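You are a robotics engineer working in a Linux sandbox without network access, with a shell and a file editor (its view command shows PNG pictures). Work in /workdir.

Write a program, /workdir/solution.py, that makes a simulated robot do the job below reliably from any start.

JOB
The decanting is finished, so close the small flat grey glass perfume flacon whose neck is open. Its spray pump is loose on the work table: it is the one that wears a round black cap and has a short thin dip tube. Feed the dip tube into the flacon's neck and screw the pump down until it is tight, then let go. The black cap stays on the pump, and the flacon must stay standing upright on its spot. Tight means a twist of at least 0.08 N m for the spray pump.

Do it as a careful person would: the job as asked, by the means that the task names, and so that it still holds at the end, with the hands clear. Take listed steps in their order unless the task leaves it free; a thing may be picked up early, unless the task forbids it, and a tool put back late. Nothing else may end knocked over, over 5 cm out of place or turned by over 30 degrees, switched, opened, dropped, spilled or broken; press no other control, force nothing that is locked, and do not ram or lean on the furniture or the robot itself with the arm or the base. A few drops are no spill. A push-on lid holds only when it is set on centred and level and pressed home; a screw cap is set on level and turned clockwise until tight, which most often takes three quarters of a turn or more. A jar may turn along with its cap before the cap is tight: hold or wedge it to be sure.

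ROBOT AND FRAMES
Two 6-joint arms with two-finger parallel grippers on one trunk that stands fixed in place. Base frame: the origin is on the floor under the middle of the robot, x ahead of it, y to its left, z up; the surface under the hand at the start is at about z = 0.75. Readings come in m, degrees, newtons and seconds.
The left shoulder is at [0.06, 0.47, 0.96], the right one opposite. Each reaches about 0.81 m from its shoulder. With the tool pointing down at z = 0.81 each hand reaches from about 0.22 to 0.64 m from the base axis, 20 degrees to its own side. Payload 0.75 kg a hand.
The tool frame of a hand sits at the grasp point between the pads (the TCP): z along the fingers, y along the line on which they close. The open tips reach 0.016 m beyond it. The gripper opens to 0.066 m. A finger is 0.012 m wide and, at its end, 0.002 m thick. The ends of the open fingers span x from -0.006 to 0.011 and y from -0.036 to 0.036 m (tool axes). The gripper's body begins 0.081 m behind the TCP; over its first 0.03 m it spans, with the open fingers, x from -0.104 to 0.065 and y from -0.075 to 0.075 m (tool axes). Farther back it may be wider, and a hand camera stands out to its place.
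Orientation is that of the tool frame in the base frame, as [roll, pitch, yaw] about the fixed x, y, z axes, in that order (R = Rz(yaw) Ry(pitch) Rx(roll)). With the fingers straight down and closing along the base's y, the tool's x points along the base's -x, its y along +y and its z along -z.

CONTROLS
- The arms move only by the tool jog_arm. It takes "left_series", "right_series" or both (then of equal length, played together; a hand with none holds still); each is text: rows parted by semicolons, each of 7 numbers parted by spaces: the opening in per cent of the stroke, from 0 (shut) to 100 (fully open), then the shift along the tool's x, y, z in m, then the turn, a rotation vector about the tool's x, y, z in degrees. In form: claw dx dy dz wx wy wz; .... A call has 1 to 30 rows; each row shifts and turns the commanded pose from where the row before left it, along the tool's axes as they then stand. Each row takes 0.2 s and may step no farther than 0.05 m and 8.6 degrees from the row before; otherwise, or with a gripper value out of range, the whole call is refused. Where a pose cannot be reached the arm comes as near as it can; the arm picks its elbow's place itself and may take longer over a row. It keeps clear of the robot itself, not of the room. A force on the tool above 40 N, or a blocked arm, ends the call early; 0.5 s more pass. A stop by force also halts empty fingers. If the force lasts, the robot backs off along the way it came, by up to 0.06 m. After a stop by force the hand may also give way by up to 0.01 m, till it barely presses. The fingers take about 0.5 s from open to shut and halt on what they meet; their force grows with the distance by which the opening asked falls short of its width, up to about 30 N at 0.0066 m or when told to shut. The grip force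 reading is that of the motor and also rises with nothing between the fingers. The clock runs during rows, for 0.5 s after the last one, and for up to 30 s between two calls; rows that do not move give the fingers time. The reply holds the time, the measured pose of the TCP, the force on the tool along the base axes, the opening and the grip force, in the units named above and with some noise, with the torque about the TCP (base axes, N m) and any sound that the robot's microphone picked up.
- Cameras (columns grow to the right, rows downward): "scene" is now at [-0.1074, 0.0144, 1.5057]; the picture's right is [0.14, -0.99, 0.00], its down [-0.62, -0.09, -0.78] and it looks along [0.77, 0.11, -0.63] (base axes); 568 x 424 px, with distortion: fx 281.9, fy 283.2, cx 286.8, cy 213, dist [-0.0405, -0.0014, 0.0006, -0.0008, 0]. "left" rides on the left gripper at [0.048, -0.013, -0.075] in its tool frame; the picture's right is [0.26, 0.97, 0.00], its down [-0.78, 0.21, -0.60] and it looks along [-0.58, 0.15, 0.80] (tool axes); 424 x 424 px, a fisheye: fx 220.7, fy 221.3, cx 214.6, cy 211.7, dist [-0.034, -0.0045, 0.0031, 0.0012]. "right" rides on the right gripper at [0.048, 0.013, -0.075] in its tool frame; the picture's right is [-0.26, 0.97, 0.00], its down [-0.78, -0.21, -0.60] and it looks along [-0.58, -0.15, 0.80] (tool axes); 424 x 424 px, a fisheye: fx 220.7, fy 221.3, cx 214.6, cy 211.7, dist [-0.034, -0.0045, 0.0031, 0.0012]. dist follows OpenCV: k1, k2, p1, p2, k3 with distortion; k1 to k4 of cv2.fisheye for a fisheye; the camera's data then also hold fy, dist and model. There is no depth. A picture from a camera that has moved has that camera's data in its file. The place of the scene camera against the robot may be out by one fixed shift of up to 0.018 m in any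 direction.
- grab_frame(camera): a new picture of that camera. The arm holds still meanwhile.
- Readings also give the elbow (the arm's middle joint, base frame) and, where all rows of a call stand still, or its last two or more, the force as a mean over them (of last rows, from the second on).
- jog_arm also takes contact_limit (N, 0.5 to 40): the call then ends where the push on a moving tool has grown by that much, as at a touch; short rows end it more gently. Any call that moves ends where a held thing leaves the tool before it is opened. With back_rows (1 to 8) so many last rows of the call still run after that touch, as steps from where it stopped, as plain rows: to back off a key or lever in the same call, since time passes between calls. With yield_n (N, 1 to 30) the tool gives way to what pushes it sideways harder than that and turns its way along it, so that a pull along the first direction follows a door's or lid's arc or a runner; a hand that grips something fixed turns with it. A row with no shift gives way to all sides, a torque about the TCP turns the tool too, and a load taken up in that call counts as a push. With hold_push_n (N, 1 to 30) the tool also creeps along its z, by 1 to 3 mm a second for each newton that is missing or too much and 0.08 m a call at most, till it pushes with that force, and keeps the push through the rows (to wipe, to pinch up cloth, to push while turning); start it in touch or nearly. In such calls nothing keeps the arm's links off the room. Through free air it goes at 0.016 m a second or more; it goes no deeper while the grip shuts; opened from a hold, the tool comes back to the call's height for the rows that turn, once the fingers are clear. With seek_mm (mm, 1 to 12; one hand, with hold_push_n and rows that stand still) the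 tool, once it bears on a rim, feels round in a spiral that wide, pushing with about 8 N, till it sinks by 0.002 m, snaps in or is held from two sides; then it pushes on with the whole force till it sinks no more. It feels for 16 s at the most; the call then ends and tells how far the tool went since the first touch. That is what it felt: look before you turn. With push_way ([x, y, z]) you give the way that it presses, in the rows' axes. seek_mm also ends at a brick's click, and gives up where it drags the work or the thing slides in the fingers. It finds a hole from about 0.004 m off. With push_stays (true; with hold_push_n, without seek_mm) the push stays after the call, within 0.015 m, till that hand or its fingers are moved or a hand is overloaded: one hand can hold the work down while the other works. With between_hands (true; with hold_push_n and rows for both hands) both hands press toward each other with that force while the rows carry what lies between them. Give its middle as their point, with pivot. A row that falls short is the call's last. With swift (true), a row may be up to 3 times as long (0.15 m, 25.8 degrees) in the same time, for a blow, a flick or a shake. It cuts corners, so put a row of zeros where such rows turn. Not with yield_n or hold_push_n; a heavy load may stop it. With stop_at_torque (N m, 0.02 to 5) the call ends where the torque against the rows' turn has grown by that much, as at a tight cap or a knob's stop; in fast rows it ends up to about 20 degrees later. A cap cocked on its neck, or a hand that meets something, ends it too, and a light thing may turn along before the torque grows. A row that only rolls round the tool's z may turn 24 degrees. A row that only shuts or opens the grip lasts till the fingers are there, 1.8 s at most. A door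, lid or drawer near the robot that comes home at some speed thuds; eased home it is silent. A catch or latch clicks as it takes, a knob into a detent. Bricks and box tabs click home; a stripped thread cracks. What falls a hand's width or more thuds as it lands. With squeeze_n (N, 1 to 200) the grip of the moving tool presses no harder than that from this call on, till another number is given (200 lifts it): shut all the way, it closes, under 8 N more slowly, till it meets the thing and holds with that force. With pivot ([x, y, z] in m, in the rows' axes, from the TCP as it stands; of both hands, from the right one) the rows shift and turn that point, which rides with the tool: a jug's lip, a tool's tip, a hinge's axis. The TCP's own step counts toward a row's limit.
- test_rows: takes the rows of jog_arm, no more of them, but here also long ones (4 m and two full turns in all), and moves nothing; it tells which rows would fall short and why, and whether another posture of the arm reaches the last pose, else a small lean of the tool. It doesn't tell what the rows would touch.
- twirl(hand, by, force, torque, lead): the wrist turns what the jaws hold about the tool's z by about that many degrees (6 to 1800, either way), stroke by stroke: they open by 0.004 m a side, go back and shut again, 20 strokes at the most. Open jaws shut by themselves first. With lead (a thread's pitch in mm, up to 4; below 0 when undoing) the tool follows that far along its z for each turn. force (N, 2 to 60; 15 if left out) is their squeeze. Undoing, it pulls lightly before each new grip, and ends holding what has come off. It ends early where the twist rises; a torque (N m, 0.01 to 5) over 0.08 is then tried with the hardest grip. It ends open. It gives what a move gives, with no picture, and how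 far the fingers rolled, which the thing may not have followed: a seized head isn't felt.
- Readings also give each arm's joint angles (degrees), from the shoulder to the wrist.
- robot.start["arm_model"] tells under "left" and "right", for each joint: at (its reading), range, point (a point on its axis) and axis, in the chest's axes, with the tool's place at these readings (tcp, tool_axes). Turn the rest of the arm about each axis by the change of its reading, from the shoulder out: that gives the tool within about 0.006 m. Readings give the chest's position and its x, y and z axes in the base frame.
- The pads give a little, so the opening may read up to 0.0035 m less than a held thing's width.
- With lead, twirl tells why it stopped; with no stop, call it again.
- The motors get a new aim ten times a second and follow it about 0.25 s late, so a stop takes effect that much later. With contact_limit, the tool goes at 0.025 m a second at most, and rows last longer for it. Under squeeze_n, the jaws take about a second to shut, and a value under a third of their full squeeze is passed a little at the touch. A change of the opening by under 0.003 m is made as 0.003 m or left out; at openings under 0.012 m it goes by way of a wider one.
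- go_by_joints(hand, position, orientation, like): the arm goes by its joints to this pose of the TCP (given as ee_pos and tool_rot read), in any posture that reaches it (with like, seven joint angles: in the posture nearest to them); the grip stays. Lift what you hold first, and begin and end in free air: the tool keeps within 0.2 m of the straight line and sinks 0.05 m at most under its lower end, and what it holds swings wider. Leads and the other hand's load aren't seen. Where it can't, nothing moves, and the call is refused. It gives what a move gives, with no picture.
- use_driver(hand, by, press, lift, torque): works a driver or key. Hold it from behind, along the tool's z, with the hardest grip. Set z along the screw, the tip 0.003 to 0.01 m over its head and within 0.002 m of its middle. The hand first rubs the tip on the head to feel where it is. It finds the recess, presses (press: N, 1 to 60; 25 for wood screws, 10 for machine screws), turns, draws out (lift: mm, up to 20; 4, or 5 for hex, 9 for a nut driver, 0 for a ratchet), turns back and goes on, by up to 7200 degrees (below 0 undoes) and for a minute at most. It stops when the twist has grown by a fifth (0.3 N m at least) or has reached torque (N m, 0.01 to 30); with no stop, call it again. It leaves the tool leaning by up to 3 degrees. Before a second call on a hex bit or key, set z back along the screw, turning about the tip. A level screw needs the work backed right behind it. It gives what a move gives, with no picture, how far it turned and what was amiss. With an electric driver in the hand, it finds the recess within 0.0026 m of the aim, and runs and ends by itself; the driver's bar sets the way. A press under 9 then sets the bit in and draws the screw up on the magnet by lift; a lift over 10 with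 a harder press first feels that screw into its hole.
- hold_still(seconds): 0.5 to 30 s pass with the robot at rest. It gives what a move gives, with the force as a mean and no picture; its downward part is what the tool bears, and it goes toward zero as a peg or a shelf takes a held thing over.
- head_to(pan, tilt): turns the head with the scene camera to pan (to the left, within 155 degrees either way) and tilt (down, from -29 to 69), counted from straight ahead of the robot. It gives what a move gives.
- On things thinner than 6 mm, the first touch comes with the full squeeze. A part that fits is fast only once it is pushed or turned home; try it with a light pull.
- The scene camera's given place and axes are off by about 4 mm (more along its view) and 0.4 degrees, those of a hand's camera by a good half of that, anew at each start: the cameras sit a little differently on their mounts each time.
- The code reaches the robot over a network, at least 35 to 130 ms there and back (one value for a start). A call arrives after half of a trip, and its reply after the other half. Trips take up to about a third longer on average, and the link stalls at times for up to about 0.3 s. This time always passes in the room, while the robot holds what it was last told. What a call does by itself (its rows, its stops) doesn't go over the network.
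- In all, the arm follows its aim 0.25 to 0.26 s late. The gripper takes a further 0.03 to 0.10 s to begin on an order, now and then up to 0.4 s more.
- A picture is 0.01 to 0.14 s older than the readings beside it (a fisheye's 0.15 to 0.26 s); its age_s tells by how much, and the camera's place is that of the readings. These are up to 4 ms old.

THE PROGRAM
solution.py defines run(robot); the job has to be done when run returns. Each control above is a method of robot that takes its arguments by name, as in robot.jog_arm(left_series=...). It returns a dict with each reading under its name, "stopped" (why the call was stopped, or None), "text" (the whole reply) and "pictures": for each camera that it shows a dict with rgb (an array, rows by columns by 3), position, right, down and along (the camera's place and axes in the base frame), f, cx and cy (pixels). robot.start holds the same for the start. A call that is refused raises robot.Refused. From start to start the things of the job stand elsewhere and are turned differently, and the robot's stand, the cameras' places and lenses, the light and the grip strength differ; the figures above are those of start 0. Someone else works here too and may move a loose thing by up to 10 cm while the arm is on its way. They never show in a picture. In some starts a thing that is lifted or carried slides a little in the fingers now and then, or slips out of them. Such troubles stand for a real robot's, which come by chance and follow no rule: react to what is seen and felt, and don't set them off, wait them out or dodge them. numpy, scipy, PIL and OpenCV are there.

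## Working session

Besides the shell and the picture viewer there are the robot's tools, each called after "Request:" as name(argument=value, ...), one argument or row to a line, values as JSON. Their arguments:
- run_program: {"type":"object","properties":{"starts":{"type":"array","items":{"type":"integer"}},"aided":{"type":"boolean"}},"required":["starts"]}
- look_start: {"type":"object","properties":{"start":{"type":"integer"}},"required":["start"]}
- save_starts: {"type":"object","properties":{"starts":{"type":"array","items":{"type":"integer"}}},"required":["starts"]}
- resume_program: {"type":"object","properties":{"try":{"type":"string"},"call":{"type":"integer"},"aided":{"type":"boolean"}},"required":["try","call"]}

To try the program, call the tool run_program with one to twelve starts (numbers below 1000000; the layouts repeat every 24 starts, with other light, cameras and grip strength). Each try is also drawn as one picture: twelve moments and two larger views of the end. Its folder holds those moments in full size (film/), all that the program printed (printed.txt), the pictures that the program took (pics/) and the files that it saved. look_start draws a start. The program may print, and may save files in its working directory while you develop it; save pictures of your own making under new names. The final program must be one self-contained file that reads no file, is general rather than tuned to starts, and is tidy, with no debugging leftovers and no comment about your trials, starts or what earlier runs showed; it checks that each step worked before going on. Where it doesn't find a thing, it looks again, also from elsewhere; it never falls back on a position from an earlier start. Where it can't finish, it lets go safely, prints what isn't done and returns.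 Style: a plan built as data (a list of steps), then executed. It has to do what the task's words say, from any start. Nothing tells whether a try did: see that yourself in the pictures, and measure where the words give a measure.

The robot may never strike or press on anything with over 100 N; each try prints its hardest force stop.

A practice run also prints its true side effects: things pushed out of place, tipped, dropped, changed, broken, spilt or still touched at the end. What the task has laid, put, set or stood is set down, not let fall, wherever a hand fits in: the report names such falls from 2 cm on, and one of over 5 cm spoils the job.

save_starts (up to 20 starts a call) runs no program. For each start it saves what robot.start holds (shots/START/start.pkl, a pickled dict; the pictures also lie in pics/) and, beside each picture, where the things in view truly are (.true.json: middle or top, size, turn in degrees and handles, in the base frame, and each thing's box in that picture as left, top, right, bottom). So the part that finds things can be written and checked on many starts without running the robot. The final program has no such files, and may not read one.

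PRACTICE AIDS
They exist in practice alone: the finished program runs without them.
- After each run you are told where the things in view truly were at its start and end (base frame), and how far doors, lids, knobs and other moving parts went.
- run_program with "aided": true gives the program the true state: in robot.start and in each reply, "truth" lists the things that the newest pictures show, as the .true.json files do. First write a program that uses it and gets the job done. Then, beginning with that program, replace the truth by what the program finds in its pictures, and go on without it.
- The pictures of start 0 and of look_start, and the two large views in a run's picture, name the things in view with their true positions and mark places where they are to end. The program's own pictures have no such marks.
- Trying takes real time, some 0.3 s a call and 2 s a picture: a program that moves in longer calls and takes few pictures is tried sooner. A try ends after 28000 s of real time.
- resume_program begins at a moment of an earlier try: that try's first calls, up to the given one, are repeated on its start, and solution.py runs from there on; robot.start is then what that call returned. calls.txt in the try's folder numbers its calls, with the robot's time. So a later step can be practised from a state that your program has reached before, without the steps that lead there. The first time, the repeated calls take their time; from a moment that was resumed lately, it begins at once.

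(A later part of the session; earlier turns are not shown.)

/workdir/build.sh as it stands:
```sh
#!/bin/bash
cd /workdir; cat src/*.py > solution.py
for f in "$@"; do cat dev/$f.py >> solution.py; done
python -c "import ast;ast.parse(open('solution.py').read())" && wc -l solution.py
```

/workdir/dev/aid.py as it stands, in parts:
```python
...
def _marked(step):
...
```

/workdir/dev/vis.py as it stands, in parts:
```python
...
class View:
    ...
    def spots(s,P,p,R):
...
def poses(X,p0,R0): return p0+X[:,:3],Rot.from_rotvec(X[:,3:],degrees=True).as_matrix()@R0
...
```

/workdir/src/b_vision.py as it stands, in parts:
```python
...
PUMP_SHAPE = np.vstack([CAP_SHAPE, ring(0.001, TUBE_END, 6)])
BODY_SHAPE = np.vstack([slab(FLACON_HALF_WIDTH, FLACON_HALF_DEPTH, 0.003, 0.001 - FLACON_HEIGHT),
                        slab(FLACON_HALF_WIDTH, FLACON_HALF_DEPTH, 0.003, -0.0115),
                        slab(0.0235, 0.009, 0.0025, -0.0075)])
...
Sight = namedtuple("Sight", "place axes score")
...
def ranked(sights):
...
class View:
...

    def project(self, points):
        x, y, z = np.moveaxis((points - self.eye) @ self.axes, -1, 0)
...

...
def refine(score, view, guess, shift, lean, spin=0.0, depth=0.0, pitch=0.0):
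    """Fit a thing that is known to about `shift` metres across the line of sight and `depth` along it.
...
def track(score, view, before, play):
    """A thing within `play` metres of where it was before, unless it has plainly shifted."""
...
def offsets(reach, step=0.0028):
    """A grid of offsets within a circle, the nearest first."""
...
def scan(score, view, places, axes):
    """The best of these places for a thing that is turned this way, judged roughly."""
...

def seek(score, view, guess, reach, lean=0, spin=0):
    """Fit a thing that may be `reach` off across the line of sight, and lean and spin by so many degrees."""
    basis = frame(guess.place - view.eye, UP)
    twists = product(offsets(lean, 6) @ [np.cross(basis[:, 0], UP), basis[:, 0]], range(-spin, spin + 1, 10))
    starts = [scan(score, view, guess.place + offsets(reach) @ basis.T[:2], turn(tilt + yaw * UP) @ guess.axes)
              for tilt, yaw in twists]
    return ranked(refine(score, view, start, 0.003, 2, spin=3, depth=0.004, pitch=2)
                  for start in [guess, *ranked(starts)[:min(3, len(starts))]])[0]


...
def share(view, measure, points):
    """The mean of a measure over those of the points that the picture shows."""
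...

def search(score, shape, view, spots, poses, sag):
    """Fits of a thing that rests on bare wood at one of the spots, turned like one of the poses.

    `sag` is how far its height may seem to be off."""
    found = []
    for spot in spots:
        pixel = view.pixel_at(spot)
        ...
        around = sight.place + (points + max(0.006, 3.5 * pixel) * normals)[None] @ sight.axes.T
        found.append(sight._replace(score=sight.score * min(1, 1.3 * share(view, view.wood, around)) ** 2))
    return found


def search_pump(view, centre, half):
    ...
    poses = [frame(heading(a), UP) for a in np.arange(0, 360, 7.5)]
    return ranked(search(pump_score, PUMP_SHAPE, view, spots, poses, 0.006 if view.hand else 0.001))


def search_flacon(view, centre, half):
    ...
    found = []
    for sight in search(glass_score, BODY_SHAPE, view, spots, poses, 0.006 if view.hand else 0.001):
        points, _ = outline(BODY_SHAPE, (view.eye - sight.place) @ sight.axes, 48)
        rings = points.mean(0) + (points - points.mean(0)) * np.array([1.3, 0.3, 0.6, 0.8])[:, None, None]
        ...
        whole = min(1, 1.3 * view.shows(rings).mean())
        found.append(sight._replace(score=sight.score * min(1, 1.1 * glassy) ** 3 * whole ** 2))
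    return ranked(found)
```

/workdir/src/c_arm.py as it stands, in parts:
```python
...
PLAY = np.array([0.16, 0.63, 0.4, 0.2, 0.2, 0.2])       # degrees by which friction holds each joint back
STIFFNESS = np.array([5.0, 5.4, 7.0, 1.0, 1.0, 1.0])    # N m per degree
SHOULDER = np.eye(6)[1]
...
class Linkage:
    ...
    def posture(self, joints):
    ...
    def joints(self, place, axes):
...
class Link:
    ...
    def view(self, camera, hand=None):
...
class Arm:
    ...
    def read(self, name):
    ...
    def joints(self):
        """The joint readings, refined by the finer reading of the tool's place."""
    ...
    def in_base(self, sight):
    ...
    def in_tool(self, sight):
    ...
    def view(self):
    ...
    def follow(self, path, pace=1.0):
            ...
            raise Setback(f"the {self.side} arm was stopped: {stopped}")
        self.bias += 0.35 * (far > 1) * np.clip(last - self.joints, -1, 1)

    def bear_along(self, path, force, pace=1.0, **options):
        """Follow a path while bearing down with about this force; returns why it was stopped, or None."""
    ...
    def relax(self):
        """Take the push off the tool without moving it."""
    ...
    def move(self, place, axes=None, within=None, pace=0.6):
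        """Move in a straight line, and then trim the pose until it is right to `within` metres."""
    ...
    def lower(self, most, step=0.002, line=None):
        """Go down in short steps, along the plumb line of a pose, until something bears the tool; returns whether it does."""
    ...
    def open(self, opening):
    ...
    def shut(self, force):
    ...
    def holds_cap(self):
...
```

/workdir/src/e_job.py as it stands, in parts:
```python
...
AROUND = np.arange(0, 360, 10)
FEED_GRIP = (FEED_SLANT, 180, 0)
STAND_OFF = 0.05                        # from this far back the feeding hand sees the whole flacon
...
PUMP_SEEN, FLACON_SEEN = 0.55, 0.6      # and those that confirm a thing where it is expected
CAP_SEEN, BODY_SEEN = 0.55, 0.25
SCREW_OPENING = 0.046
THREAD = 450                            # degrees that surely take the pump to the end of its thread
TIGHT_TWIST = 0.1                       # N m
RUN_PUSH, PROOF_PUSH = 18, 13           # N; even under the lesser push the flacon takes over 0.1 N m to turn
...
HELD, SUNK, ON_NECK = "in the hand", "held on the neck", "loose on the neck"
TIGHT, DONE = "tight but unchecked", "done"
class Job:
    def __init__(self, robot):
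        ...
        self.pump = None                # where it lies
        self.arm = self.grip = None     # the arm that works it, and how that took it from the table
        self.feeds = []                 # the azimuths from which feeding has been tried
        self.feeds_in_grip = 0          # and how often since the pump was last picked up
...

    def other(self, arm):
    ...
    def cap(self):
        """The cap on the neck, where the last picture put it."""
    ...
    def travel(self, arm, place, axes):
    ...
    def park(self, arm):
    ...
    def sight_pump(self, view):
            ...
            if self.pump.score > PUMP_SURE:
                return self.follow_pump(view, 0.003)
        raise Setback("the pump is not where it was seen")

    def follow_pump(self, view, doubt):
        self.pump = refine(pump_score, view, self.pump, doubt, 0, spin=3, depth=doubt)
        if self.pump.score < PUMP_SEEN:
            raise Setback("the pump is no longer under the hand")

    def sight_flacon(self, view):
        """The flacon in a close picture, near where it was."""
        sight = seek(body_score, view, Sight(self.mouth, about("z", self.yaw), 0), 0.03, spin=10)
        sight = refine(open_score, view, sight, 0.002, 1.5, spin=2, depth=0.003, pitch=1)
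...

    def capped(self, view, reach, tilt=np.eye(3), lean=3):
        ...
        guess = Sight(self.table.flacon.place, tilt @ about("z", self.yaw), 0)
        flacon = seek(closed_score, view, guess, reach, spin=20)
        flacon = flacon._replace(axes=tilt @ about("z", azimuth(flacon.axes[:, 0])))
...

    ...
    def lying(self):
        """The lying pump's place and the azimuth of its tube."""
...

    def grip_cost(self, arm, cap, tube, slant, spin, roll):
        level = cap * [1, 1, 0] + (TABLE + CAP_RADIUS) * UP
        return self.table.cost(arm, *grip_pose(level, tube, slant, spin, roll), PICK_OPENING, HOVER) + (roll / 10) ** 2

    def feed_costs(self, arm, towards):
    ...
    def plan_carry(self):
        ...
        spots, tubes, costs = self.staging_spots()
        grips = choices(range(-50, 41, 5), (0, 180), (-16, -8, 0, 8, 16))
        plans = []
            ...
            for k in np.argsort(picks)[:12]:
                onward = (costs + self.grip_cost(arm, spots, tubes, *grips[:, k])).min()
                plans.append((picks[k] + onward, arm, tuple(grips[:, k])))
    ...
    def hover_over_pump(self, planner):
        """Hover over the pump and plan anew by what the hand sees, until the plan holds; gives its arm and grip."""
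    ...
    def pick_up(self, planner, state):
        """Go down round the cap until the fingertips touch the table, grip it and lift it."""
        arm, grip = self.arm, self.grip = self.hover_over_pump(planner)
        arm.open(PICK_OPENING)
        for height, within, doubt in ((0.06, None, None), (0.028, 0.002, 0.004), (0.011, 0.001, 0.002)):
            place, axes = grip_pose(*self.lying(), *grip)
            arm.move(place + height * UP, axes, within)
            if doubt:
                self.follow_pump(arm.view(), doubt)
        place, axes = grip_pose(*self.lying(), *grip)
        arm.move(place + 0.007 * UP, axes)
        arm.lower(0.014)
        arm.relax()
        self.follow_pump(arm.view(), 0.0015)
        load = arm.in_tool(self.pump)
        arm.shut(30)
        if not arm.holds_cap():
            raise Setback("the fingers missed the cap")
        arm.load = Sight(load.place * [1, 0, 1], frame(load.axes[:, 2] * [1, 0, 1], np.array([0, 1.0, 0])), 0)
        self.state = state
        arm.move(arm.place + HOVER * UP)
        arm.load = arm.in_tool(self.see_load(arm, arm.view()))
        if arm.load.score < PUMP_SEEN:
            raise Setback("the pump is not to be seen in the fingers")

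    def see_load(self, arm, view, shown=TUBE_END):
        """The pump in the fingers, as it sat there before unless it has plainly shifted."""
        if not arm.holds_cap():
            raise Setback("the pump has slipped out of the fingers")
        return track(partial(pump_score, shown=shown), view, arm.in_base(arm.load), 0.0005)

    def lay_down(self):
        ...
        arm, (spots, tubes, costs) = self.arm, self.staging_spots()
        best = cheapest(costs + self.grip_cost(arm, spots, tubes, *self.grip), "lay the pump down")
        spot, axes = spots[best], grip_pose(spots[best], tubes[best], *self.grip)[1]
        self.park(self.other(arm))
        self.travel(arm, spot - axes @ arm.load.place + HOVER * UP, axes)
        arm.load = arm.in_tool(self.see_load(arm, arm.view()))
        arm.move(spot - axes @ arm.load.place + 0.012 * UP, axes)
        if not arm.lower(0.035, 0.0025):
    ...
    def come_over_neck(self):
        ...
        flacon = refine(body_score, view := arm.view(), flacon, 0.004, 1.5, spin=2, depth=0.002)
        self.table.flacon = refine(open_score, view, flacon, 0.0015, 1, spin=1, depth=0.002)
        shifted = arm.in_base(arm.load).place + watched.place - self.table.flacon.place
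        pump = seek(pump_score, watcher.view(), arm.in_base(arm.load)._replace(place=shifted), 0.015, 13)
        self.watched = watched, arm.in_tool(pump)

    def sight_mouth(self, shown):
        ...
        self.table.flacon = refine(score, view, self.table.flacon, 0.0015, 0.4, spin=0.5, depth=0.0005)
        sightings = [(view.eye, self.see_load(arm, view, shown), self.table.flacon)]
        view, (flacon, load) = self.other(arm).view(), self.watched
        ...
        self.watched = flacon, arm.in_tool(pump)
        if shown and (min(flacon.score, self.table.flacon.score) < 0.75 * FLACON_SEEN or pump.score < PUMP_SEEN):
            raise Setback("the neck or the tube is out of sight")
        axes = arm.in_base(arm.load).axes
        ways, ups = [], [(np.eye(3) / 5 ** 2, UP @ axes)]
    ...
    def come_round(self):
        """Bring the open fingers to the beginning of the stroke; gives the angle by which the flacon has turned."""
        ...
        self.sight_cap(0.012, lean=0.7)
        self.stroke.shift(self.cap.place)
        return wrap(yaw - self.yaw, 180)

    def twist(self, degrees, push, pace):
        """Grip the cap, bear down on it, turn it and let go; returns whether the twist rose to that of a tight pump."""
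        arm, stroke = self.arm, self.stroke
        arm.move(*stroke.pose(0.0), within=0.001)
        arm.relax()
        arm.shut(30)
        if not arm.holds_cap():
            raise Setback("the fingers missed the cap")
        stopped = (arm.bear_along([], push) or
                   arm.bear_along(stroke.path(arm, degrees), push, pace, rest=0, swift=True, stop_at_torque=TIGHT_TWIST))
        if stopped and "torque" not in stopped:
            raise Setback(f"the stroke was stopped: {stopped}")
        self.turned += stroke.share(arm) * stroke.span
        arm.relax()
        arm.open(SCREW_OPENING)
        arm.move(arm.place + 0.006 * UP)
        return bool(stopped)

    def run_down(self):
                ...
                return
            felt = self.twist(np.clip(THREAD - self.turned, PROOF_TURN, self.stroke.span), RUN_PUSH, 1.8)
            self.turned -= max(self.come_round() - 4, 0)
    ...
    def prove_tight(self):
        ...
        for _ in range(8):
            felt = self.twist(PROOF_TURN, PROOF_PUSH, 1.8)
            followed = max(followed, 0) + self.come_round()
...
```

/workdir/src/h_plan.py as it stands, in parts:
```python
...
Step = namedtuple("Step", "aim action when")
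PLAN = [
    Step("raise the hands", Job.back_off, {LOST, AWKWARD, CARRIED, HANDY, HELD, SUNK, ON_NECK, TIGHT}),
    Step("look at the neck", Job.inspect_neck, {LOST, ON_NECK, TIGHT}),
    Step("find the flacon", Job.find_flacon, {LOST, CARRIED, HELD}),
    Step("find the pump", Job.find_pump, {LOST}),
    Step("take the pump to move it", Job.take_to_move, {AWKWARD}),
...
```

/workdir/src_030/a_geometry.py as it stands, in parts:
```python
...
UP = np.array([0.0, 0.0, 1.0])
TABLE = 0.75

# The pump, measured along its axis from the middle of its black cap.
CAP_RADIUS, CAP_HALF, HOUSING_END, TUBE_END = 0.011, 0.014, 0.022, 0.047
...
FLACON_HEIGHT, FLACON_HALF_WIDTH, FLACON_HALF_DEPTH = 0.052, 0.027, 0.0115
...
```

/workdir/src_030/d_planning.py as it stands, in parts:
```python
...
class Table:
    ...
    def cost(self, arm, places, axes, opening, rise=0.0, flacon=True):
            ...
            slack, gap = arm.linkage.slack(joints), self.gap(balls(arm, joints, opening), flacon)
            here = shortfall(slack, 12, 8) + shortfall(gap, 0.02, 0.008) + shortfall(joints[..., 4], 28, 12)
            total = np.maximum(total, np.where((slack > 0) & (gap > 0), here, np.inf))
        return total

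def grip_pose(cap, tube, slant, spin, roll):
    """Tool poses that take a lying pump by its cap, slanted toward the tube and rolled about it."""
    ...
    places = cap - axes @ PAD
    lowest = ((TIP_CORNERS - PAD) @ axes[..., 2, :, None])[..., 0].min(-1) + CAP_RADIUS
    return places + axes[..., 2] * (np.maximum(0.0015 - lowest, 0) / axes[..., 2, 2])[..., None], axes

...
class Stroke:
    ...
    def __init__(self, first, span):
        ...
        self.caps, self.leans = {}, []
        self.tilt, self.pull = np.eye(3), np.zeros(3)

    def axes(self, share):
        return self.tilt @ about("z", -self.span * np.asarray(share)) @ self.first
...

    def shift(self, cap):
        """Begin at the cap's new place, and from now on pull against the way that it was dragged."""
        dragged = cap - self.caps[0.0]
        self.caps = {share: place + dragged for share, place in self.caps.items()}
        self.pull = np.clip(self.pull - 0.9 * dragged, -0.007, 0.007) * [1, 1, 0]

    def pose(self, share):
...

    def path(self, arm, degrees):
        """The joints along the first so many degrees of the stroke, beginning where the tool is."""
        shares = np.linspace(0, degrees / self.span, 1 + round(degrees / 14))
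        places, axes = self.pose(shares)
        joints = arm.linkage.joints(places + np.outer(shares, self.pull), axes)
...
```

```bash
cd /workdir && export OMP_NUM_THREADS=1 && cp -r src src_032 && python - <<'E'
import pickle,numpy as np,re,glob
np.set_printoptions(precision=2,suppress=True,linewidth=170)
for d in sorted(glob.glob('runs/032*')):
    L,P=pickle.load(open(d+'/log.pkl','rb'))
    for side in ('left','right'):
        B=np.array([e['bias'] for e in L if e['op']=='cmd' and e['side']==side])
        print(d[-2:],side,'median',np.median(B,0),'p95',np.percentile(abs(B),95,0),'max',abs(B).max(0))
    t=open(d+'/debug.txt').read()
    M=np.array([np.linalg.norm(np.array(m.split(),float)) for m in re.findall(r'miss \[([^\]]*)\]',t)])
    print('   miss',np.percentile(M,[50,80,95]),np.sort(M)[-6:])
E
grep -h "sight_mouth" -B8 runs/032_start5[035]/debug.txt | grep -v "flacon" | cut -c1-150 | sed 's/  */ /g' | head -90
```

```text
50 left median [ 0.    0.1   0.22  0.   -0.21  0.  ] p95 [0.   0.19 0.7  0.   0.38 0.  ] max [0.   0.19 0.7  0.   0.38 0.  ]
50 right median [ 0.06  0.13 -0.02  0.77 -0.34 -0.38] p95 [0.06 0.16 0.62 0.77 0.38 0.72] max [0.06 0.28 0.62 0.83 0.39 0.73]
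   miss [1.64 3.96 4.96] [4.34 4.75 4.81 4.85 5.42 5.54]
51 left median [-0.01  0.33 -0.35  0.26 -0.16 -0.15] p95 [0.17 0.99 0.57 0.53 0.33 0.44] max [0.17 1.91 0.68 0.56 0.36 0.47]
51 right median [ 0.   -0.12  0.   -0.44  0.    0.51] p95 [0.   0.13 0.   0.44 0.   0.51] max [0.   0.13 0.   0.44 0.   0.51]
   miss [1.71 3.74 6.78] [ 4.84  6.04  7.17 12.56 17.27 23.37]
53 left median [ 0.    0.2   0.15 -0.12 -0.15  0.12] p95 [0.02 0.27 0.21 0.31 0.22 0.3 ] max [0.02 0.35 0.22 0.31 0.3  0.3 ]
53 right median [-0.01  0.03 -0.07  0.    0.   -0.29] p95 [0.01 0.03 0.09 0.   0.06 0.39] max [0.01 0.05 0.12 0.   0.06 0.39]
   miss [1.27 1.92 3.39] [2.77 2.91 3.27 3.41 3.6  4.26]
55 left median [ 0.   -0.16  0.18  0.   -0.52  0.18] p95 [0.   0.23 0.18 0.1  0.67 0.18] max [0.   0.28 0.18 0.17 0.67 0.23]
55 right median [-0.04 -0.12  0.37  0.1  -0.09 -0.18] p95 [0.06 0.21 0.5  0.32 0.28 0.3 ] max [0.07 0.29 0.53 0.37 0.29 0.32]
   miss [1.24 2.01 4.23] [3.13 3.36 4.13 4.31 4.64 5.65]
 [92 t=134] right C[300 -75 872] y55 t4 F[291 -74 776] y-40 t0 P[302 -75 847] y55 t4
 pump 0.89 moved [ 0.4 0.8 -0.2] err [-0.2 6.6 7.3] ax [ 0. 0.01 -1. ] 
 pump 0.92 moved [ 0.4 0.8 -0.2] err [-0.2 6.6 7.3] ax [ 0. 0.01 -1. ] 
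 [93 t=134] left C[300 -75 872] y55 t4 F[291 -74 776] y-40 t0 P[302 -75 847] y55 t4
 pump 1.36 moved [-0.1 -0.1 0.1] err [ -8.9 -15.7 -15.9] ax [ 0.13 0.12 -0.98] 
 sight_mouth way [ -9.6 2.6 -71. ] tube [ 0.054 -0.017 -0.998] TRUE [ -9. 1. -70.] [ 0.08 0. -1. ] t4 ERR [-0.6 1.6 -1. ]
--
 [95 t=136] right C[290 -72 858] y55 t0 F[291 -74 776] y-40 t0 P[291 -72 833] y55 t0
 pump 0.91 moved [ 0.6 1.1 -0.5] err [0.5 7.1 7.1] ax [-0.05 0.02 -1. ] 
 pump 0.90 moved [ 0.6 1.2 -0.6] err [0.6 7.2 7.1] ax [-0.06 0.02 -1. ] 
 [96 t=136] left C[290 -72 858] y55 t0 F[291 -74 776] y-40 t0 P[290 -72 832] y55 t0
 pump 1.26 moved [-0.4 -5.2 -5.2] err [ -9.8 -20. -21.2] ax [ 0.08 0.15 -0.99] 
 sight_mouth way [ -0.6 -1.3 -58.2] tube [-0.011 0.005 -1. ] TRUE [ 1. -2. -56.] [ 0. 0. -1.] t0 ERR [-1.6 0.7 -2.2]
--
 [97 t=136] right C[290 -72 858] y55 t0 F[291 -74 776] y-40 t0 P[290 -72 832] y55 t0
 pump 0.89 moved [ 0.1 0.3 -1. ] err [0.1 6.3 6.7] ax [-0.04 0.06 -1. ] 
 pump 0.88 moved [ 0.4 0.7 -1. ] err [0.3 6.7 6.7] ax [-0.05 0.04 -1. ] 
 [98 t=136] left C[290 -72 858] y55 t0 F[291 -74 776] y-40 t0 P[290 -72 832] y55 t0
 pump 1.25 moved [-0.2 -0. -0.9] err [-10. -20.1 -22.1] ax [ 0.08 0.15 -0.99] 
 sight_mouth way [ -0.1 -0.1 -56.8] tube [-0.002 0.042 -0.999] TRUE [ 1. -2. -56.] [ 0. 0. -1.] t0 ERR [-1.1 1.9 -0.8]
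--
 [109 t=146] right C[291 -73 835] y55 t0 F[291 -74 776] y-40 t0 P[291 -73 810] y55 t0
 pump 0.87 moved [ 0.3 0.6 -0.3] err [0.6 7.1 6.9] ax [-0.04 0.05 -1. ] 
 pump 0.88 moved [-0.1 -0.1 -0.5] err [0.2 6.3 6.7] ax [-0.02 0.08 -1. ] 
 [110 t=146] left C[291 -72 835] y55 t0 F[291 -74 776] y-40 t0 P[291 -72 810] y55 t0
 pump 1.09 moved [ 0.5 0.8 -1.5] err [ -9.2 -19.7 -24.2] ax [ 0.09 0.15 -0.98] 
 sight_mouth way [ -0.7 -0.9 -33.6] tube [ 0.009 0.022 -1. ] TRUE [ 0. -2. -33.] [ 0. 0. -1.] t0 ERR [-0.7 1.1 -0.6]
--
 [124 t=160] right C[291 -73 811] y56 t0 F[291 -73 776] y-40 t0
 pump 0.45 moved [ 0.2 0.4 -0.4] err [0.4 6.3 6.7] ax [-0.04 0.05 -1. ] 
 pump 0.45 moved [ 0.4 0.7 -0.5] err [0.5 6.6 6.7] ax [-0.02 0.1 -1. ] 
 [125 t=160] left C[291 -73 811] y56 t0 F[291 -73 776] y-40 t0
 pump 0.54 moved [ 0.7 1.3 -1.8] err [ -8.4 -17.9 -26.1] ax [ 0.1 0.15 -0.98] 
 sight_mouth way [ 0.6 0.8 -7.6] tube [ 0.014 0.036 -0.999]
--
 [81 t=116] left C[ 405 -118 868] y-135 t5 F[ 419 -123 776] y-173 t0 P[ 407 -118 843] y-135 t5
 pump 0.71 moved [-0.3 -0.7 0. ] err [ 2.8 -8.2 -5.5] ax [ 0. 0.01 -1. ] 
 pump 0.71 moved [-0.3 -0.6 -0.1] err [ 2.8 -8.1 -5.5] ax [-0. 0. -1.] 
 [82 t=116] right C[ 405 -118 868] y-135 t5 F[ 419 -123 776] y-173 t0 P[ 407 -118 843] y-135 t5
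 pump 1.15 moved [-0.1 0.5 -0.2] err [-12.9 16.1 -22.4] ax [ 0.16 -0.17 -0.97] 
 sight_mouth way [ 11. -2.3 -64.7] tube [ 0.056 0.013 -0.998] TRUE [ 14. -5. -66.] [ 0.08 0. -1. ] t5 ERR [-3. 2.7 1.3]
--
 [88 t=122] left C[ 416 -119 860] y-134 t2 F[ 419 -123 776] y-173 t0 P[ 417 -119 835] y-134 t2
 pump 0.67 moved [-0.4 -0.8 -0.1] err [ 2.9 -9. -4.3] ax [-0.05 0.01 -1. ] 
 pump 0.68 moved [-0.4 -0.9 -0.3] err [ 2.8 -9. -4.5] ax [-0.05 0.01 -1. ] 
 [89 t=122] right C[ 416 -119 860] y-134 t2 F[ 419 -123 776] y-173 t0 P[ 417 -120 835] y-134 t2
 pump 1.00 moved [ 1.9 2.8 -3. ] err [-11.9 18.1 -23.4] ax [ 0.1 -0.17 -0.98] 
 sight_mouth way [ 1.3 -2.2 -57.8] tube [ 0.016 0.011 -1. ] TRUE [ 3. -4. -58.] [ 0.04 -0.04 -1. ] t2 ERR [-1.7 1.8 0.2]
--
 [90 t=122] left C[ 416 -119 860] y-134 t2 F[ 419 -123 776] y-173 t0 P[ 417 -120 835] y-134 t2
 pump 0.68 moved [-0.4 -0.9 -0.1] err [ 2.8 -9.1 -4.4] ax [-0.05 0.01 -1. ] 
 pump 0.69 moved [-0.4 -0.9 -0.2] err [ 2.8 -9.1 -4.5] ax [-0.05 0.01 -1. ] 
 [91 t=122] right C[ 416 -119 860] y-134 t2 F[ 419 -123 776] y-173 t0 P[ 417 -120 835] y-134 t2
 pump 1.00 moved [ 0. 0.1 -0.1] err [-11.8 18.1 -23.4] ax [ 0.09 -0.17 -0.98] 
 sight_mouth way [ 1.2 -1.6 -58.1] tube [ 0.013 0.024 -1. ] TRUE [ 3. -4. -58.] [ 0.04 -0.04 -1. ] t2 ERR [-1.8 2.4 -0.1]
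--
 [109 t=141] left C[ 417 -122 834] y-134 t2 F[ 419 -123 776] y-173 t0 P[ 418 -123 809] y-134 t2
 pump 0.82 moved [-0.3 -0.7 -0. ] err [ 3. -8.7 -5.2] ax [-0.05 0.01 -1. ] 
 pump 0.82 moved [-0.3 -0.6 -0.1] err [ 3.1 -8.6 -5.2] ax [-0.05 0.01 -1. ] 
 [110 t=141] right C[ 417 -122 834] y-134 t2 F[ 419 -123 776] y-173 t0 P[ 418 -123 809] y-134 t2
 pump 0.92 moved [ 2.3 -1.1 -2. ] err [ -9.5 17.2 -26.3] ax [ 0.05 -0.18 -0.98] 
 sight_mouth way [ 0.2 1. -31.8] tube [-0.026 0.034 -0.999] TRUE [ 2. -1. -32.] [ 0.04 -0.04 -1. ] t2 ERR [-1.8 2. 0.2]
--
 [133 t=165] left C[ 417 -121 811] y-134 t2 F[ 418 -122 776] y-172 t1
 pump 0.62 moved [-0.3 -0.7 0.1] err [ 3.3 -8.9 -5. ] ax [-0.07 -0.01 -1. ] 
 pump 0.63 moved [-0.2 -0.6 0.2] err [ 3.3 -8.8 -4.9] ax [-0.08 -0.04 -1. ] 
 [134 t=165] right C[ 417 -121 811] y-134 t2 F[ 417 -122 776] y-172 t1
 pump 0.53 moved [ 1. -1.4 -1.8] err [ -8.4 15.6 -27.9] ax [ 0.03 -0.18 -0.98] 
 sight_mouth way [ 0.2 0.2 -8. ] tube [-0.035 0.011 -0.999]
--
 [114 t=157] right C[ 564 -119 868] y-19 t6 F[ 559 -114 776] y-80 t0 P[ 564 -122 843] y-19 t6
 pump 0.70 moved [ 0.6 -0.2 -0.3] err [12.9 -1.6 10.9] ax [ 0.01 -0. -1. ] 
 pump 0.70 moved [ 0.5 -0.2 -0.3] err [12.9 -1.5 10.9] ax [ 0.01 -0. -1. ] 
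 [115 t=157] left C[ 564 -119 868] y-19 t6 F[ 559 -114 776] y-80 t0 P[ 564 -122 843] y-19 t6
 pump 0.85 moved [ 0.5 -0.6 0.1] err [ 14.6 -11. -5. ] ax [-0.16 -0.04 -0.99] 
 sight_mouth way [ -9.1 1.3 -65.5] tube [-0.082 -0.129 -0.988] TRUE [ -5. 5. -66.] [ 0. -0.12 -0.99] t6 ERR [-4.1 -3.7 0.5]
--
 [118 t=162] right C[ 554 -115 861] y-19 t4 F[ 559 -114 776] y-80 t0 P[ 555 -114 836] y-19 t4
 pump 0.48 moved [ 0.5 -0.1 -0.1] err [14.3 -4.7 9.6] ax [ 0.08 0.13 -0.99] 
 pump 0.51 moved [ 0.9 -0.3 -0. ] err [14.6 -4.8 9.7] ax [ 0.06 0.14 -0.99] 
 [119 t=162] left C[ 553 -115 860] y-19 t4 F[ 559 -114 776] y-80 t0 P[ 555 -114 835] y-19 t4
 pump 1.23 moved [-2.2 -1.3 -0.7] err [ 16.1 -13.3 -6.9] ax [-0.06 0.12 -0.99] 
 sight_mouth way [ 2.9 -3. -58.7] tube [ 0.009 0.016 -1. ] TRUE [ 6. 1. -58.] [ 0.08 0.04 -1. ] t4 ERR [-3.1 -4. -0.7]
--
 [125 t=168] right C[ 556 -118 858] y-18 t4 F[ 559 -114 776] y-80 t0 P[ 557 -117 833] y-18 t4
 pump 0.54 moved [ 0.4 -0.1 -0.3] err [14.3 -4.6 10.2] ax [ 0.1 0.14 -0.99] 
 pump 0.52 moved [ 0.3 -0.1 -0.3] err [14.3 -4.6 10.2] ax [ 0.09 0.13 -0.99] 
 [126 t=168] left C[ 556 -118 858] y-18 t4 F[ 559 -114 776] y-80 t0 P[ 557 -117 833] y-18 t4
 pump 1.29 moved [ 0. 0.1 -0.2] err [ 15.4 -13. -7.5] ax [-0.07 0.12 -0.99] 
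 sight_mouth way [ 0.3 0.5 -55.9] tube [ 0.016 0.01 -1. ] TRUE [ 3. 4. -56.] [ 0.04 0.04 -1. ] t4 ERR [-2.7 -3.5 0.1]
```

```bash
cd /workdir && cat > ed.py <<'E'
def ed(f,*pairs):
    p=f'/workdir/src/{f}.py' if '/' not in f else f; s=open(p).read()
    for a,b in zip(pairs[::2],pairs[1::2]):
        assert s.count(a)==1,(s.count(a),a); s=s.replace(a,b)
    open(p,'w').write(s)
E
python - <<'E'
from ed import ed
ed('b_vision',
'''    def project(self, points):''',
'''    def at_height(self, sight, z):
        """A sighting slid along its line of sight to a known height."""
        ray = sight.place - self.eye
        return sight._replace(place=self.eye + ray * (z - self.eye[2]) / ray[2])

    def project(self, points):''',
'''def seek(score, view, guess, reach, lean=0, spin=0):
    """Fit a thing that may be `reach` off across the line of sight, and lean and spin by so many degrees."""
    basis = frame(guess.place - view.eye, UP)
    twists = product(offsets(lean, 6) @ [np.cross(basis[:, 0], UP), basis[:, 0]], range(-spin, spin + 1, 10))
    starts = [scan(score, view, guess.place + offsets(reach) @ basis.T[:2], turn(tilt + yaw * UP) @ guess.axes)
              for tilt, yaw in twists]
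''',
'''def seek(score, view, guess, reach, turns):
    """Fit a thing that may be `reach` off across the line of sight, and turned by any of these rotation vectors."""
    places = guess.place + offsets(reach) @ frame(guess.place - view.eye, UP).T[:2]
    starts = [scan(score, view, places, axes) for axes in turn(turns) @ guess.axes]
''',
'''        found.append(sight._replace(score=sight.score * min(1, 1.3 * share(view, view.wood, around)) ** 2))
''',
'''        found.append(sight._replace(score=sight.score * min(1, 1.3 * share(view, view.wood, around)) ** 2))
''',
'''    return ranked(search(pump_score, PUMP_SHAPE, view, spots, poses, 0.006 if view.hand else 0.001))
''',
'''    return ranked(view.at_height(sight, TABLE + CAP_RADIUS) for sight in search(pump_score, PUMP_SHAPE, view, spots, poses))
''',
'''    for sight in search(glass_score, BODY_SHAPE, view, spots, poses, 0.006 if view.hand else 0.001):
''','''    for sight in search(glass_score, BODY_SHAPE, view, spots, poses):
''',
'''        found.append(sight._replace(score=sight.score * min(1, 1.1 * glassy) ** 3 * whole ** 2))
    return ranked(found)''',
'''        found.append(sight._replace(score=sight.score * min(1, 1.1 * glassy) ** 3 * whole ** 2))
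    return ranked(view.at_height(sight, TABLE + FLACON_HEIGHT) for sight in found)''',
'''def search(score, shape, view, spots, poses, sag):
    """Fits of a thing that rests on bare wood at one of the spots, turned like one of the poses.

    `sag` is how far its height may seem to be off."""
    found = []
''','''def search(score, shape, view, spots, poses):
    """Fits of a thing that rests on bare wood at one of the spots, turned like one of the poses."""
    found, sag = [], 0.006 if view.hand else 0.001
''')
ed('c_arm',
'''        self.bias += 0.35 * (far > 1) * np.clip(last - self.joints, -1, 1)
''','''        if length(self.linkage.posture(last).place - self.place) > 0.012:
            raise Setback(f"something holds the {self.side} arm back")
        self.bias = np.clip(self.bias + 0.35 * (far > 1) * np.clip(last - self.joints, -1, 1), -MOST_BIAS, MOST_BIAS)
''',
'''STIFFNESS =''','''MOST_BIAS = np.array([0.3, 0.4, 0.7, 0.8, 0.8, 0.8])    # and by which its sag may differ from the usual
STIFFNESS =''')
ed('d_planning',
'''            here = shortfall(slack, 12, 8) + shortfall(gap, 0.02, 0.008) + shortfall(joints[..., 4], 28, 12)
            total = np.maximum(total, np.where((slack > 0) & (gap > 0), here, np.inf))''',
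'''            here = (shortfall(slack, 12, 8) + shortfall(joints[..., 4], 28, 12)
                    + shortfall(gap, 0.02, 0.008) + shortfall(gap, 0.007, 0.002))
            total = np.maximum(total, np.where((slack > 0) & (gap > -0.003), here, np.inf))''',
'''def grip_pose(cap, tube, slant, spin, roll):''',
'''def lowest_tip(axes):
    """How far the lowest fingertip lies over the tool's origin."""
    return (TIP_CORNERS @ axes[..., 2, :, None])[..., 0].min(-1)


def grip_pose(cap, tube, slant, spin, roll=0.0):''',
'''    lowest = ((TIP_CORNERS - PAD) @ axes[..., 2, :, None])[..., 0].min(-1) + CAP_RADIUS
''','''    lowest = lowest_tip(axes) - axes[..., 2, :] @ PAD + CAP_RADIUS
''')
ed('e_job',
'FEED_GRIP = (FEED_SLANT, 180, 0)','FEED_GRIP = (FEED_SLANT, 180)\nSPINS = np.outer(range(-20, 21, 10), UP)',
'CAP_SEEN, BODY_SEEN = 0.55, 0.25','CAP_SEEN, BODY_SEEN = 0.4, 0.28',
'''        self.arm = self.grip = None     # the arm that works it, and how that took it from the table
''','''        self.arm = None                 # the arm that works it
''',
'''                return self.follow_pump(view, 0.003)
''','''                return self.follow_pump(view, 0.003)
''',
'''    def follow_pump(self, view, doubt):
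        self.pump = refine(pump_score, view, self.pump, doubt, 0, spin=3, depth=doubt)
''','''    def follow_pump(self, view, doubt, table=TABLE):
        self.pump = view.at_height(refine(pump_score, view, self.pump, doubt, 0, spin=3, depth=0.005), table + CAP_RADIUS)
''',
'about("z", self.yaw), 0), 0.03, spin=10)','about("z", self.yaw), 0), 0.03, SPINS[1:-1])',
'seek(closed_score, view, guess, reach, spin=20)','seek(closed_score, view, guess, reach, SPINS)',
'''    def grip_cost(self, arm, cap, tube, slant, spin, roll):
        level = cap * [1, 1, 0] + (TABLE + CAP_RADIUS) * UP
        return self.table.cost(arm, *grip_pose(level, tube, slant, spin, roll), PICK_OPENING, HOVER) + (roll / 10) ** 2
''','''    def grip_cost(self, arm, cap, tube, slant, spin, roll=0.0):
        return self.table.cost(arm, *grip_pose(cap, tube, slant, spin, roll), PICK_OPENING, HOVER) + (roll / 12) ** 2
''',
'(-16, -8, 0, 8, 16))','range(-24, 25, 8))',
'self.grip_cost(arm, spots, tubes, *grips[:, k])).min()','self.grip_cost(arm, spots, tubes, *grips[:2, k])).min()',
'''        arm, grip = self.arm, self.grip = self.hover_over_pump(planner)
        arm.open(PICK_OPENING)
        for height, within, doubt in ((0.06, None, None), (0.028, 0.002, 0.004), (0.011, 0.001, 0.002)):
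            place, axes = grip_pose(*self.lying(), *grip)
            arm.move(place + height * UP, axes, within)
            if doubt:
                self.follow_pump(arm.view(), doubt)
        place, axes = grip_pose(*self.lying(), *grip)
        arm.move(place + 0.007 * UP, axes)
        arm.lower(0.014)
        arm.relax()
        self.follow_pump(arm.view(), 0.0015)
        load = arm.in_tool(self.pump)
        arm.shut(30)
        if not arm.holds_cap():
            raise Setback("the fingers missed the cap")
        arm.load = Sight(load.place * [1, 0, 1], frame(load.axes[:, 2] * [1, 0, 1], np.array([0, 1.0, 0])), 0)
        self.state = state
        arm.move(arm.place + HOVER * UP)
        arm.load = arm.in_tool(self.see_load(arm, arm.view()))
        if arm.load.score < PUMP_SEEN:
            raise Setback("the pump is not to be seen in the fingers")

    def see_load(self, arm, view, shown=TUBE_END):
        """The pump in the fingers, as it sat there before unless it has plainly shifted."""
        if not arm.holds_cap():
            raise Setback("the pump has slipped out of the fingers")
        return track(partial(pump_score, shown=shown), view, arm.in_base(arm.load), 0.0005)
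''','''        self.arm, grip = self.hover_over_pump(planner)
        arm = self.arm
        arm.open(PICK_OPENING)
        for height, within, doubt in ((0.06, 0.003, 0.004), (0.03, 0.002, 0.003), (0.014, 0.0015, 0.002)):
            place, axes = grip_pose(*self.lying(), *grip)
            arm.move(place + height * UP, axes, within)
            self.follow_pump(arm.view(), doubt)
        arm.lower(0.028, line=grip_pose(*self.lying(), *grip))
        arm.relax()
        self.follow_pump(arm.view(), 0.002, min(arm.place[2] + lowest_tip(arm.axes), TABLE + 0.009))
        load = arm.in_tool(self.pump)
        arm.shut(30)
        if not arm.holds_cap():
            raise Setback("the fingers missed the cap")
        arm.load = Sight(load.place * [1, 0, 1], frame(load.axes[:, 2] * [1, 0, 1], np.array([0, 1.0, 0])), 0)
        self.state = state
        arm.move(arm.place + HOVER * UP)
        if self.see_load(arm.view()).score < PUMP_SEEN:
            raise Setback("the pump is not to be seen in the fingers")

    def see_load(self, view, shown=TUBE_END):
        """The pump in the fingers, as it sat there before unless it has plainly shifted or pivoted."""
        arm, score = self.arm, partial(pump_score, shown=shown)
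        if not arm.holds_cap():
            raise Setback("the pump has slipped out of the fingers")
        before = arm.in_base(arm.load)
        pump = track(score, view, before, 0.0005)
        if shown == TUBE_END:
            pivoted = seek(score, view, before, 0.009, np.outer(range(-60, 61, 6), arm.axes[:, 1]))
            pump = pivoted if pivoted.score > pump.score + 0.15 else pump
        if pump.score > PUMP_SEEN:
            arm.load = arm.in_tool(pump)
        return arm.in_base(arm.load)._replace(score=pump.score)
''',
'''        best = cheapest(costs + self.grip_cost(arm, spots, tubes, *self.grip), "lay the pump down")
        spot, axes = spots[best], grip_pose(spots[best], tubes[best], *self.grip)[1]
        self.park(self.other(arm))
        self.travel(arm, spot - axes @ arm.load.place + HOVER * UP, axes)
        arm.load = arm.in_tool(self.see_load(arm, arm.view()))
''','''        tube = arm.in_tool(self.see_load(arm.view())).axes[:, 2]
        grip = np.clip(np.degrees(np.arcsin(tube[2])), -50, 45), 180 * (tube[0] > 0)
        best = cheapest(costs + self.grip_cost(arm, spots, tubes, *grip), "lay the pump down")
        spot, axes = spots[best], grip_pose(spots[best], tubes[best], *grip)[1]
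        self.park(self.other(arm))
        self.travel(arm, spot - axes @ arm.load.place + HOVER * UP, axes)
        self.see_load(arm.view())
''',
'''        self.table.flacon = refine(open_score, view, flacon, 0.0015, 1, spin=1, depth=0.002)
        shifted = arm.in_base(arm.load).place + watched.place - self.table.flacon.place
        pump = seek(pump_score, watcher.view(), arm.in_base(arm.load)._replace(place=shifted), 0.015, 13)
''','''        self.table.flacon = refine(open_score, view, flacon, 0.0015, 1, spin=1, depth=0.002)
        pump = self.see_load(view)
        pump = pump._replace(place=pump.place + watched.place - self.table.flacon.place)
        pump = seek(pump_score, watcher.view(), pump, 0.015, offsets(13, 6) @ np.eye(3)[:2])
''',
'self.see_load(arm, view, shown)','self.see_load(view, shown)',
'''        if shown and (min(flacon.score, self.table.flacon.score) < 0.75 * FLACON_SEEN or pump.score < PUMP_SEEN):
            raise Setback("the neck or the tube is out of sight")
''','''        if whole and min(flacon.score / FLACON_SEEN, self.table.flacon.score / FLACON_SEEN, pump.score / PUMP_SEEN) < 0.75:
            raise Setback("the neck or the tube is out of sight")
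''')
E
python - <<'E'
from tools import *
exec(source('a'))
for spin in (0,180): print(spin, leaning(0.0,35,spin).T@np.array([1,0,0.]))
E
```

```text
0 [-0.8192  0.      0.5736]
180 [0.8192 0.     0.5736]
```

```bash
cd /workdir && python - <<'E'
from ed import ed
ed('d_planning',
'''    def shift(self, cap):
        """Begin at the cap's new place, and from now on pull against the way that it was dragged."""
        dragged = cap - self.caps[0.0]
        self.caps = {share: place + dragged for share, place in self.caps.items()}
        self.pull = np.clip(self.pull - 0.9 * dragged, -0.007, 0.007) * [1, 1, 0]
''','''    def shift(self, way):
        self.caps = {share: place + way for share, place in self.caps.items()}
        self.drift = self.drift + way * LEVEL

    def renew(self, cap):
        """Begin at the cap's new place, and from now on pull against the way that it was dragged."""
        dragged = cap - self.caps[0.0]
        self.shift(dragged)
        self.pull = np.clip(self.pull - 0.9 * dragged, -0.007, 0.007) * LEVEL
''',
'''        self.tilt, self.pull = np.eye(3), np.zeros(3)
''','''        self.tilt, self.pull = np.eye(3), np.zeros(3)
        self.drift = np.zeros(3)        # how far the flacon has been dragged from its spot
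''',
'''    def path(self, arm, degrees):
        """The joints along the first so many degrees of the stroke, beginning where the tool is."""
        shares = np.linspace(0, degrees / self.span, 1 + round(degrees / 14))
''','''    def path(self, arm, degrees, step):
        """The joints, in steps, along the first so many degrees of the stroke, beginning where the tool is."""
        shares = np.linspace(0, degrees / self.span, 1 + round(degrees / step))
''')
ed('a_geometry','TABLE = 0.75\n','LEVEL = np.array([1.0, 1.0, 0.0])\nTABLE = 0.75\n')
ed('e_job',
'min(arm.place[2] + lowest_tip(arm.axes), TABLE + 0.009))','arm.place[2] + lowest_tip(arm.axes))',
'self.stroke.shift(self.cap.place)','self.stroke.renew(self.cap.place)',
'''    def twist(self, degrees, push, pace):
        """Grip the cap, bear down on it, turn it and let go; returns whether the twist rose to that of a tight pump."""
        arm, stroke = self.arm, self.stroke
        arm.move(*stroke.pose(0.0), within=0.001)
        arm.relax()
        arm.shut(30)
        if not arm.holds_cap():
            raise Setback("the fingers missed the cap")
        stopped = (arm.bear_along([], push) or
                   arm.bear_along(stroke.path(arm, degrees), push, pace, rest=0, swift=True, stop_at_torque=TIGHT_TWIST))
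        if stopped and "torque" not in stopped:
            raise Setback(f"the stroke was stopped: {stopped}")
        self.turned += stroke.share(arm) * stroke.span
        arm.relax()
        arm.open(SCREW_OPENING)
        arm.move(arm.place + 0.006 * UP)
        return bool(stopped)
''','''    def grip_cap(self):
        """Take hold of the cap, and slide the flacon back by it if the strokes have dragged it from its spot."""
        arm, stroke = self.arm, self.stroke
        arm.move(*stroke.pose(0.0), within=0.001)
        arm.relax()
        arm.shut(30)
        if not arm.holds_cap():
            raise Setback("the fingers missed the cap")
        if length(stroke.drift) > DRIFT:
            start = arm.place
            arm.move(start - stroke.drift, pace=0.3)
            stroke.shift((arm.place - start) * LEVEL)

    def release_cap(self):
        self.arm.relax()
        self.arm.open(SCREW_OPENING)
        self.arm.move(self.arm.place + 0.006 * UP)

    def twist(self, degrees, push, step):
        """Grip the cap, bear down on it, turn it and let go; returns whether the twist rose to that of a tight pump."""
        arm, stroke = self.arm, self.stroke
        self.grip_cap()
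        stopped = (arm.bear_along([], push) or
                   arm.bear_along(stroke.path(arm, degrees, step), push, 3, rest=0, swift=True, stop_at_torque=TIGHT_TWIST))
        if stopped and "torque" not in stopped:
            raise Setback(f"the stroke was stopped: {stopped}")
        self.turned += stroke.share(arm) * stroke.span
        self.release_cap()
        return bool(stopped)
''',
'RUN_PUSH, 1.8)','RUN_PUSH, 14)','PROOF_PUSH, 1.8)','PROOF_PUSH, 14)',
'SCREW_OPENING = 0.046\n','SCREW_OPENING = 0.046\nDRIFT = 0.007                           # a flacon dragged farther than this is slid back\n')
E
cat > dev/exp5.py <<'E'

def torque_test(job):
    global TIGHT_TWIST
    for T in (0.03, 0.05):
        TIGHT_TWIST = T; print('TEST loose', T, job.twist(72, 22, 24), 'followed', job.come_round())
    TIGHT_TWIST = 2
    while job.turned < 450: job.twist(150, 20, 14); job.come_round()
    for step in (24, 14, 7):
        for T in (0.05, 0.08, 0.11, 0.15, 0.2):
            TIGHT_TWIST = T; t0 = job.turned; felt = job.twist(72 if step > 7 else 42, 24, step); print('TEST', step, T, felt, 'went %.0f' % (job.turned - t0), 'followed %.0f' % job.come_round())
            if not felt: break
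    job.state = TIGHT
PLAN[:] = [s if s.aim != 'screw the pump down' else _marked(Step('test', torque_test, {ON_NECK})) for s in PLAN]
E
./build.sh aid exp5
```

```text
1686 solution.py
```

Request:
run_program(
  starts=[50,53],
  aided=true,
)

```text
start 50: the program ran to its end; ended at 347 s after 260 calls; force stops 0; side effects: none; picture: runs/033_start50/film.png
truly, at the start (base frame, m): small perfume flacon middle [0.291, -0.074, 0.776], turned -40.0 degrees; toner cap middle [0.601, -0.264, 0.918], turned 178.0 degrees; toner bottle middle [0.601, -0.264, 0.835], turned 178.0 degrees; flacon cap middle [0.579, -0.179, 0.764], turned 93.0 degrees; sample cap middle [0.633, -0.239, 0.815], turned 90.0 degrees; white-capped sample tube middle [0.633, -0.239, 0.781], turned 90.0 degrees; spray pump middle [0.451, 0.031, 0.76], turned -114.0 degrees; flacon cap middle [0.583, -0.071, 0.764], turned 84.0 degrees; round flacon cap middle [0.474, 0.02, 0.76], turned -114.0 degrees; green perfume flacon middle [0.631, -0.176, 0.764], turned 93.0 degrees; test tube middle [0.598, 0.092, 0.832], turned 90.0 degrees; test tube middle [0.6, 0.117, 0.832], turned 90.0 degrees; test tube middle [0.596, 0.067, 0.832], turned 90.0 degrees; test tube middle [0.602, 0.142, 0.832], turned 90.0 degrees; test tube middle [0.603, 0.167, 0.832], turned 90.0 degrees; black perfume flacon middle [0.636, -0.077, 0.764], turned 84.0 degrees
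truly, at the end (base frame, m): small perfume flacon middle [0.288, -0.079, 0.776], turned -53.0 degrees; large storage basket middle [0.476, 0.482, 0.83], turned 89.0 degrees; lettered box lid middle [0.472, -0.504, 0.778], turned 91.0 degrees; toner cap middle [0.601, -0.264, 0.918], turned 178.0 degrees; flat gift box middle [0.472, -0.504, 0.77], turned 91.0 degrees; round flacon cap middle [0.288, -0.079, 0.81], turned 22.0 degrees; toner bottle middle [0.601, -0.264, 0.835], turned 178.0 degrees; slim glass vial middle [0.631, 0.365, 0.819], turned 88.0 degrees; slim glass vial middle [0.63, 0.346, 0.819], turned 88.0 degrees; test tube middle [0.603, 0.167, 0.832], turned 90.0 degrees; flacon cap middle [0.579, -0.179, 0.764], turned 93.0 degrees; test tube middle [0.602, 0.142, 0.832], turned 90.0 degrees
done: the pump is tight on the flacon

start 53: the program ran to its end; ended at 357 s after 269 calls; force stops 0; side effects: none; picture: runs/033_start53/film.png
truly, at the start (base frame, m): small perfume flacon middle [0.419, -0.123, 0.776], turned -173.0 degrees; toner cap middle [0.651, -0.314, 0.918], turned 178.0 degrees; round flacon cap middle [0.524, -0.03, 0.76], turned -114.0 degrees; flacon cap middle [0.629, -0.229, 0.764], turned 93.0 degrees; toner bottle middle [0.651, -0.314, 0.835], turned 178.0 degrees; flacon cap middle [0.633, -0.121, 0.764], turned 84.0 degrees; test tube middle [0.648, 0.042, 0.832], turned 90.0 degrees; test tube middle [0.65, 0.067, 0.832], turned 90.0 degrees; test tube middle [0.646, 0.017, 0.832], turned 90.0 degrees; test tube middle [0.652, 0.092, 0.832], turned 90.0 degrees; test tube middle [0.653, 0.117, 0.832], turned 90.0 degrees; sample cap middle [0.683, -0.289, 0.815], turned 90.0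 degrees; white-capped sample tube middle [0.683, -0.289, 0.781], turned 90.0 degrees; green perfume flacon middle [0.681, -0.226, 0.764], turned 93.0 degrees; dropper cap middle [0.696, -0.051, 0.806], turned 125.0 degrees; black perfume flacon middle [0.686, -0.127, 0.764], turned 84.0 degrees
truly, at the end (base frame, m): small perfume flacon middle [0.424, -0.128, 0.776], turned 84.0 degrees; large storage basket middle [0.526, 0.432, 0.83], turned 89.0 degrees; round flacon cap middle [0.424, -0.128, 0.808], turned -145.0 degrees; sample cap middle [0.54, 0.5, 0.818], turned 90.0 degrees; sample cap middle [0.565, 0.475, 0.818], turned 90.0 degrees; toner cap middle [0.651, -0.314, 0.918], turned 178.0 degrees; lettered box lid middle [0.522, -0.554, 0.778], turned 91.0 degrees; flat gift box middle [0.522, -0.554, 0.77], turned 91.0 degrees; toner bottle middle [0.651, -0.314, 0.835], turned 178.0 degrees
truly, parts that move: silver button slides from 0 (shut) to 3 (open) mm: -0 at the start, -0 to -0 on the way, -0 at the end
done: the pump is tight on the flacon
```

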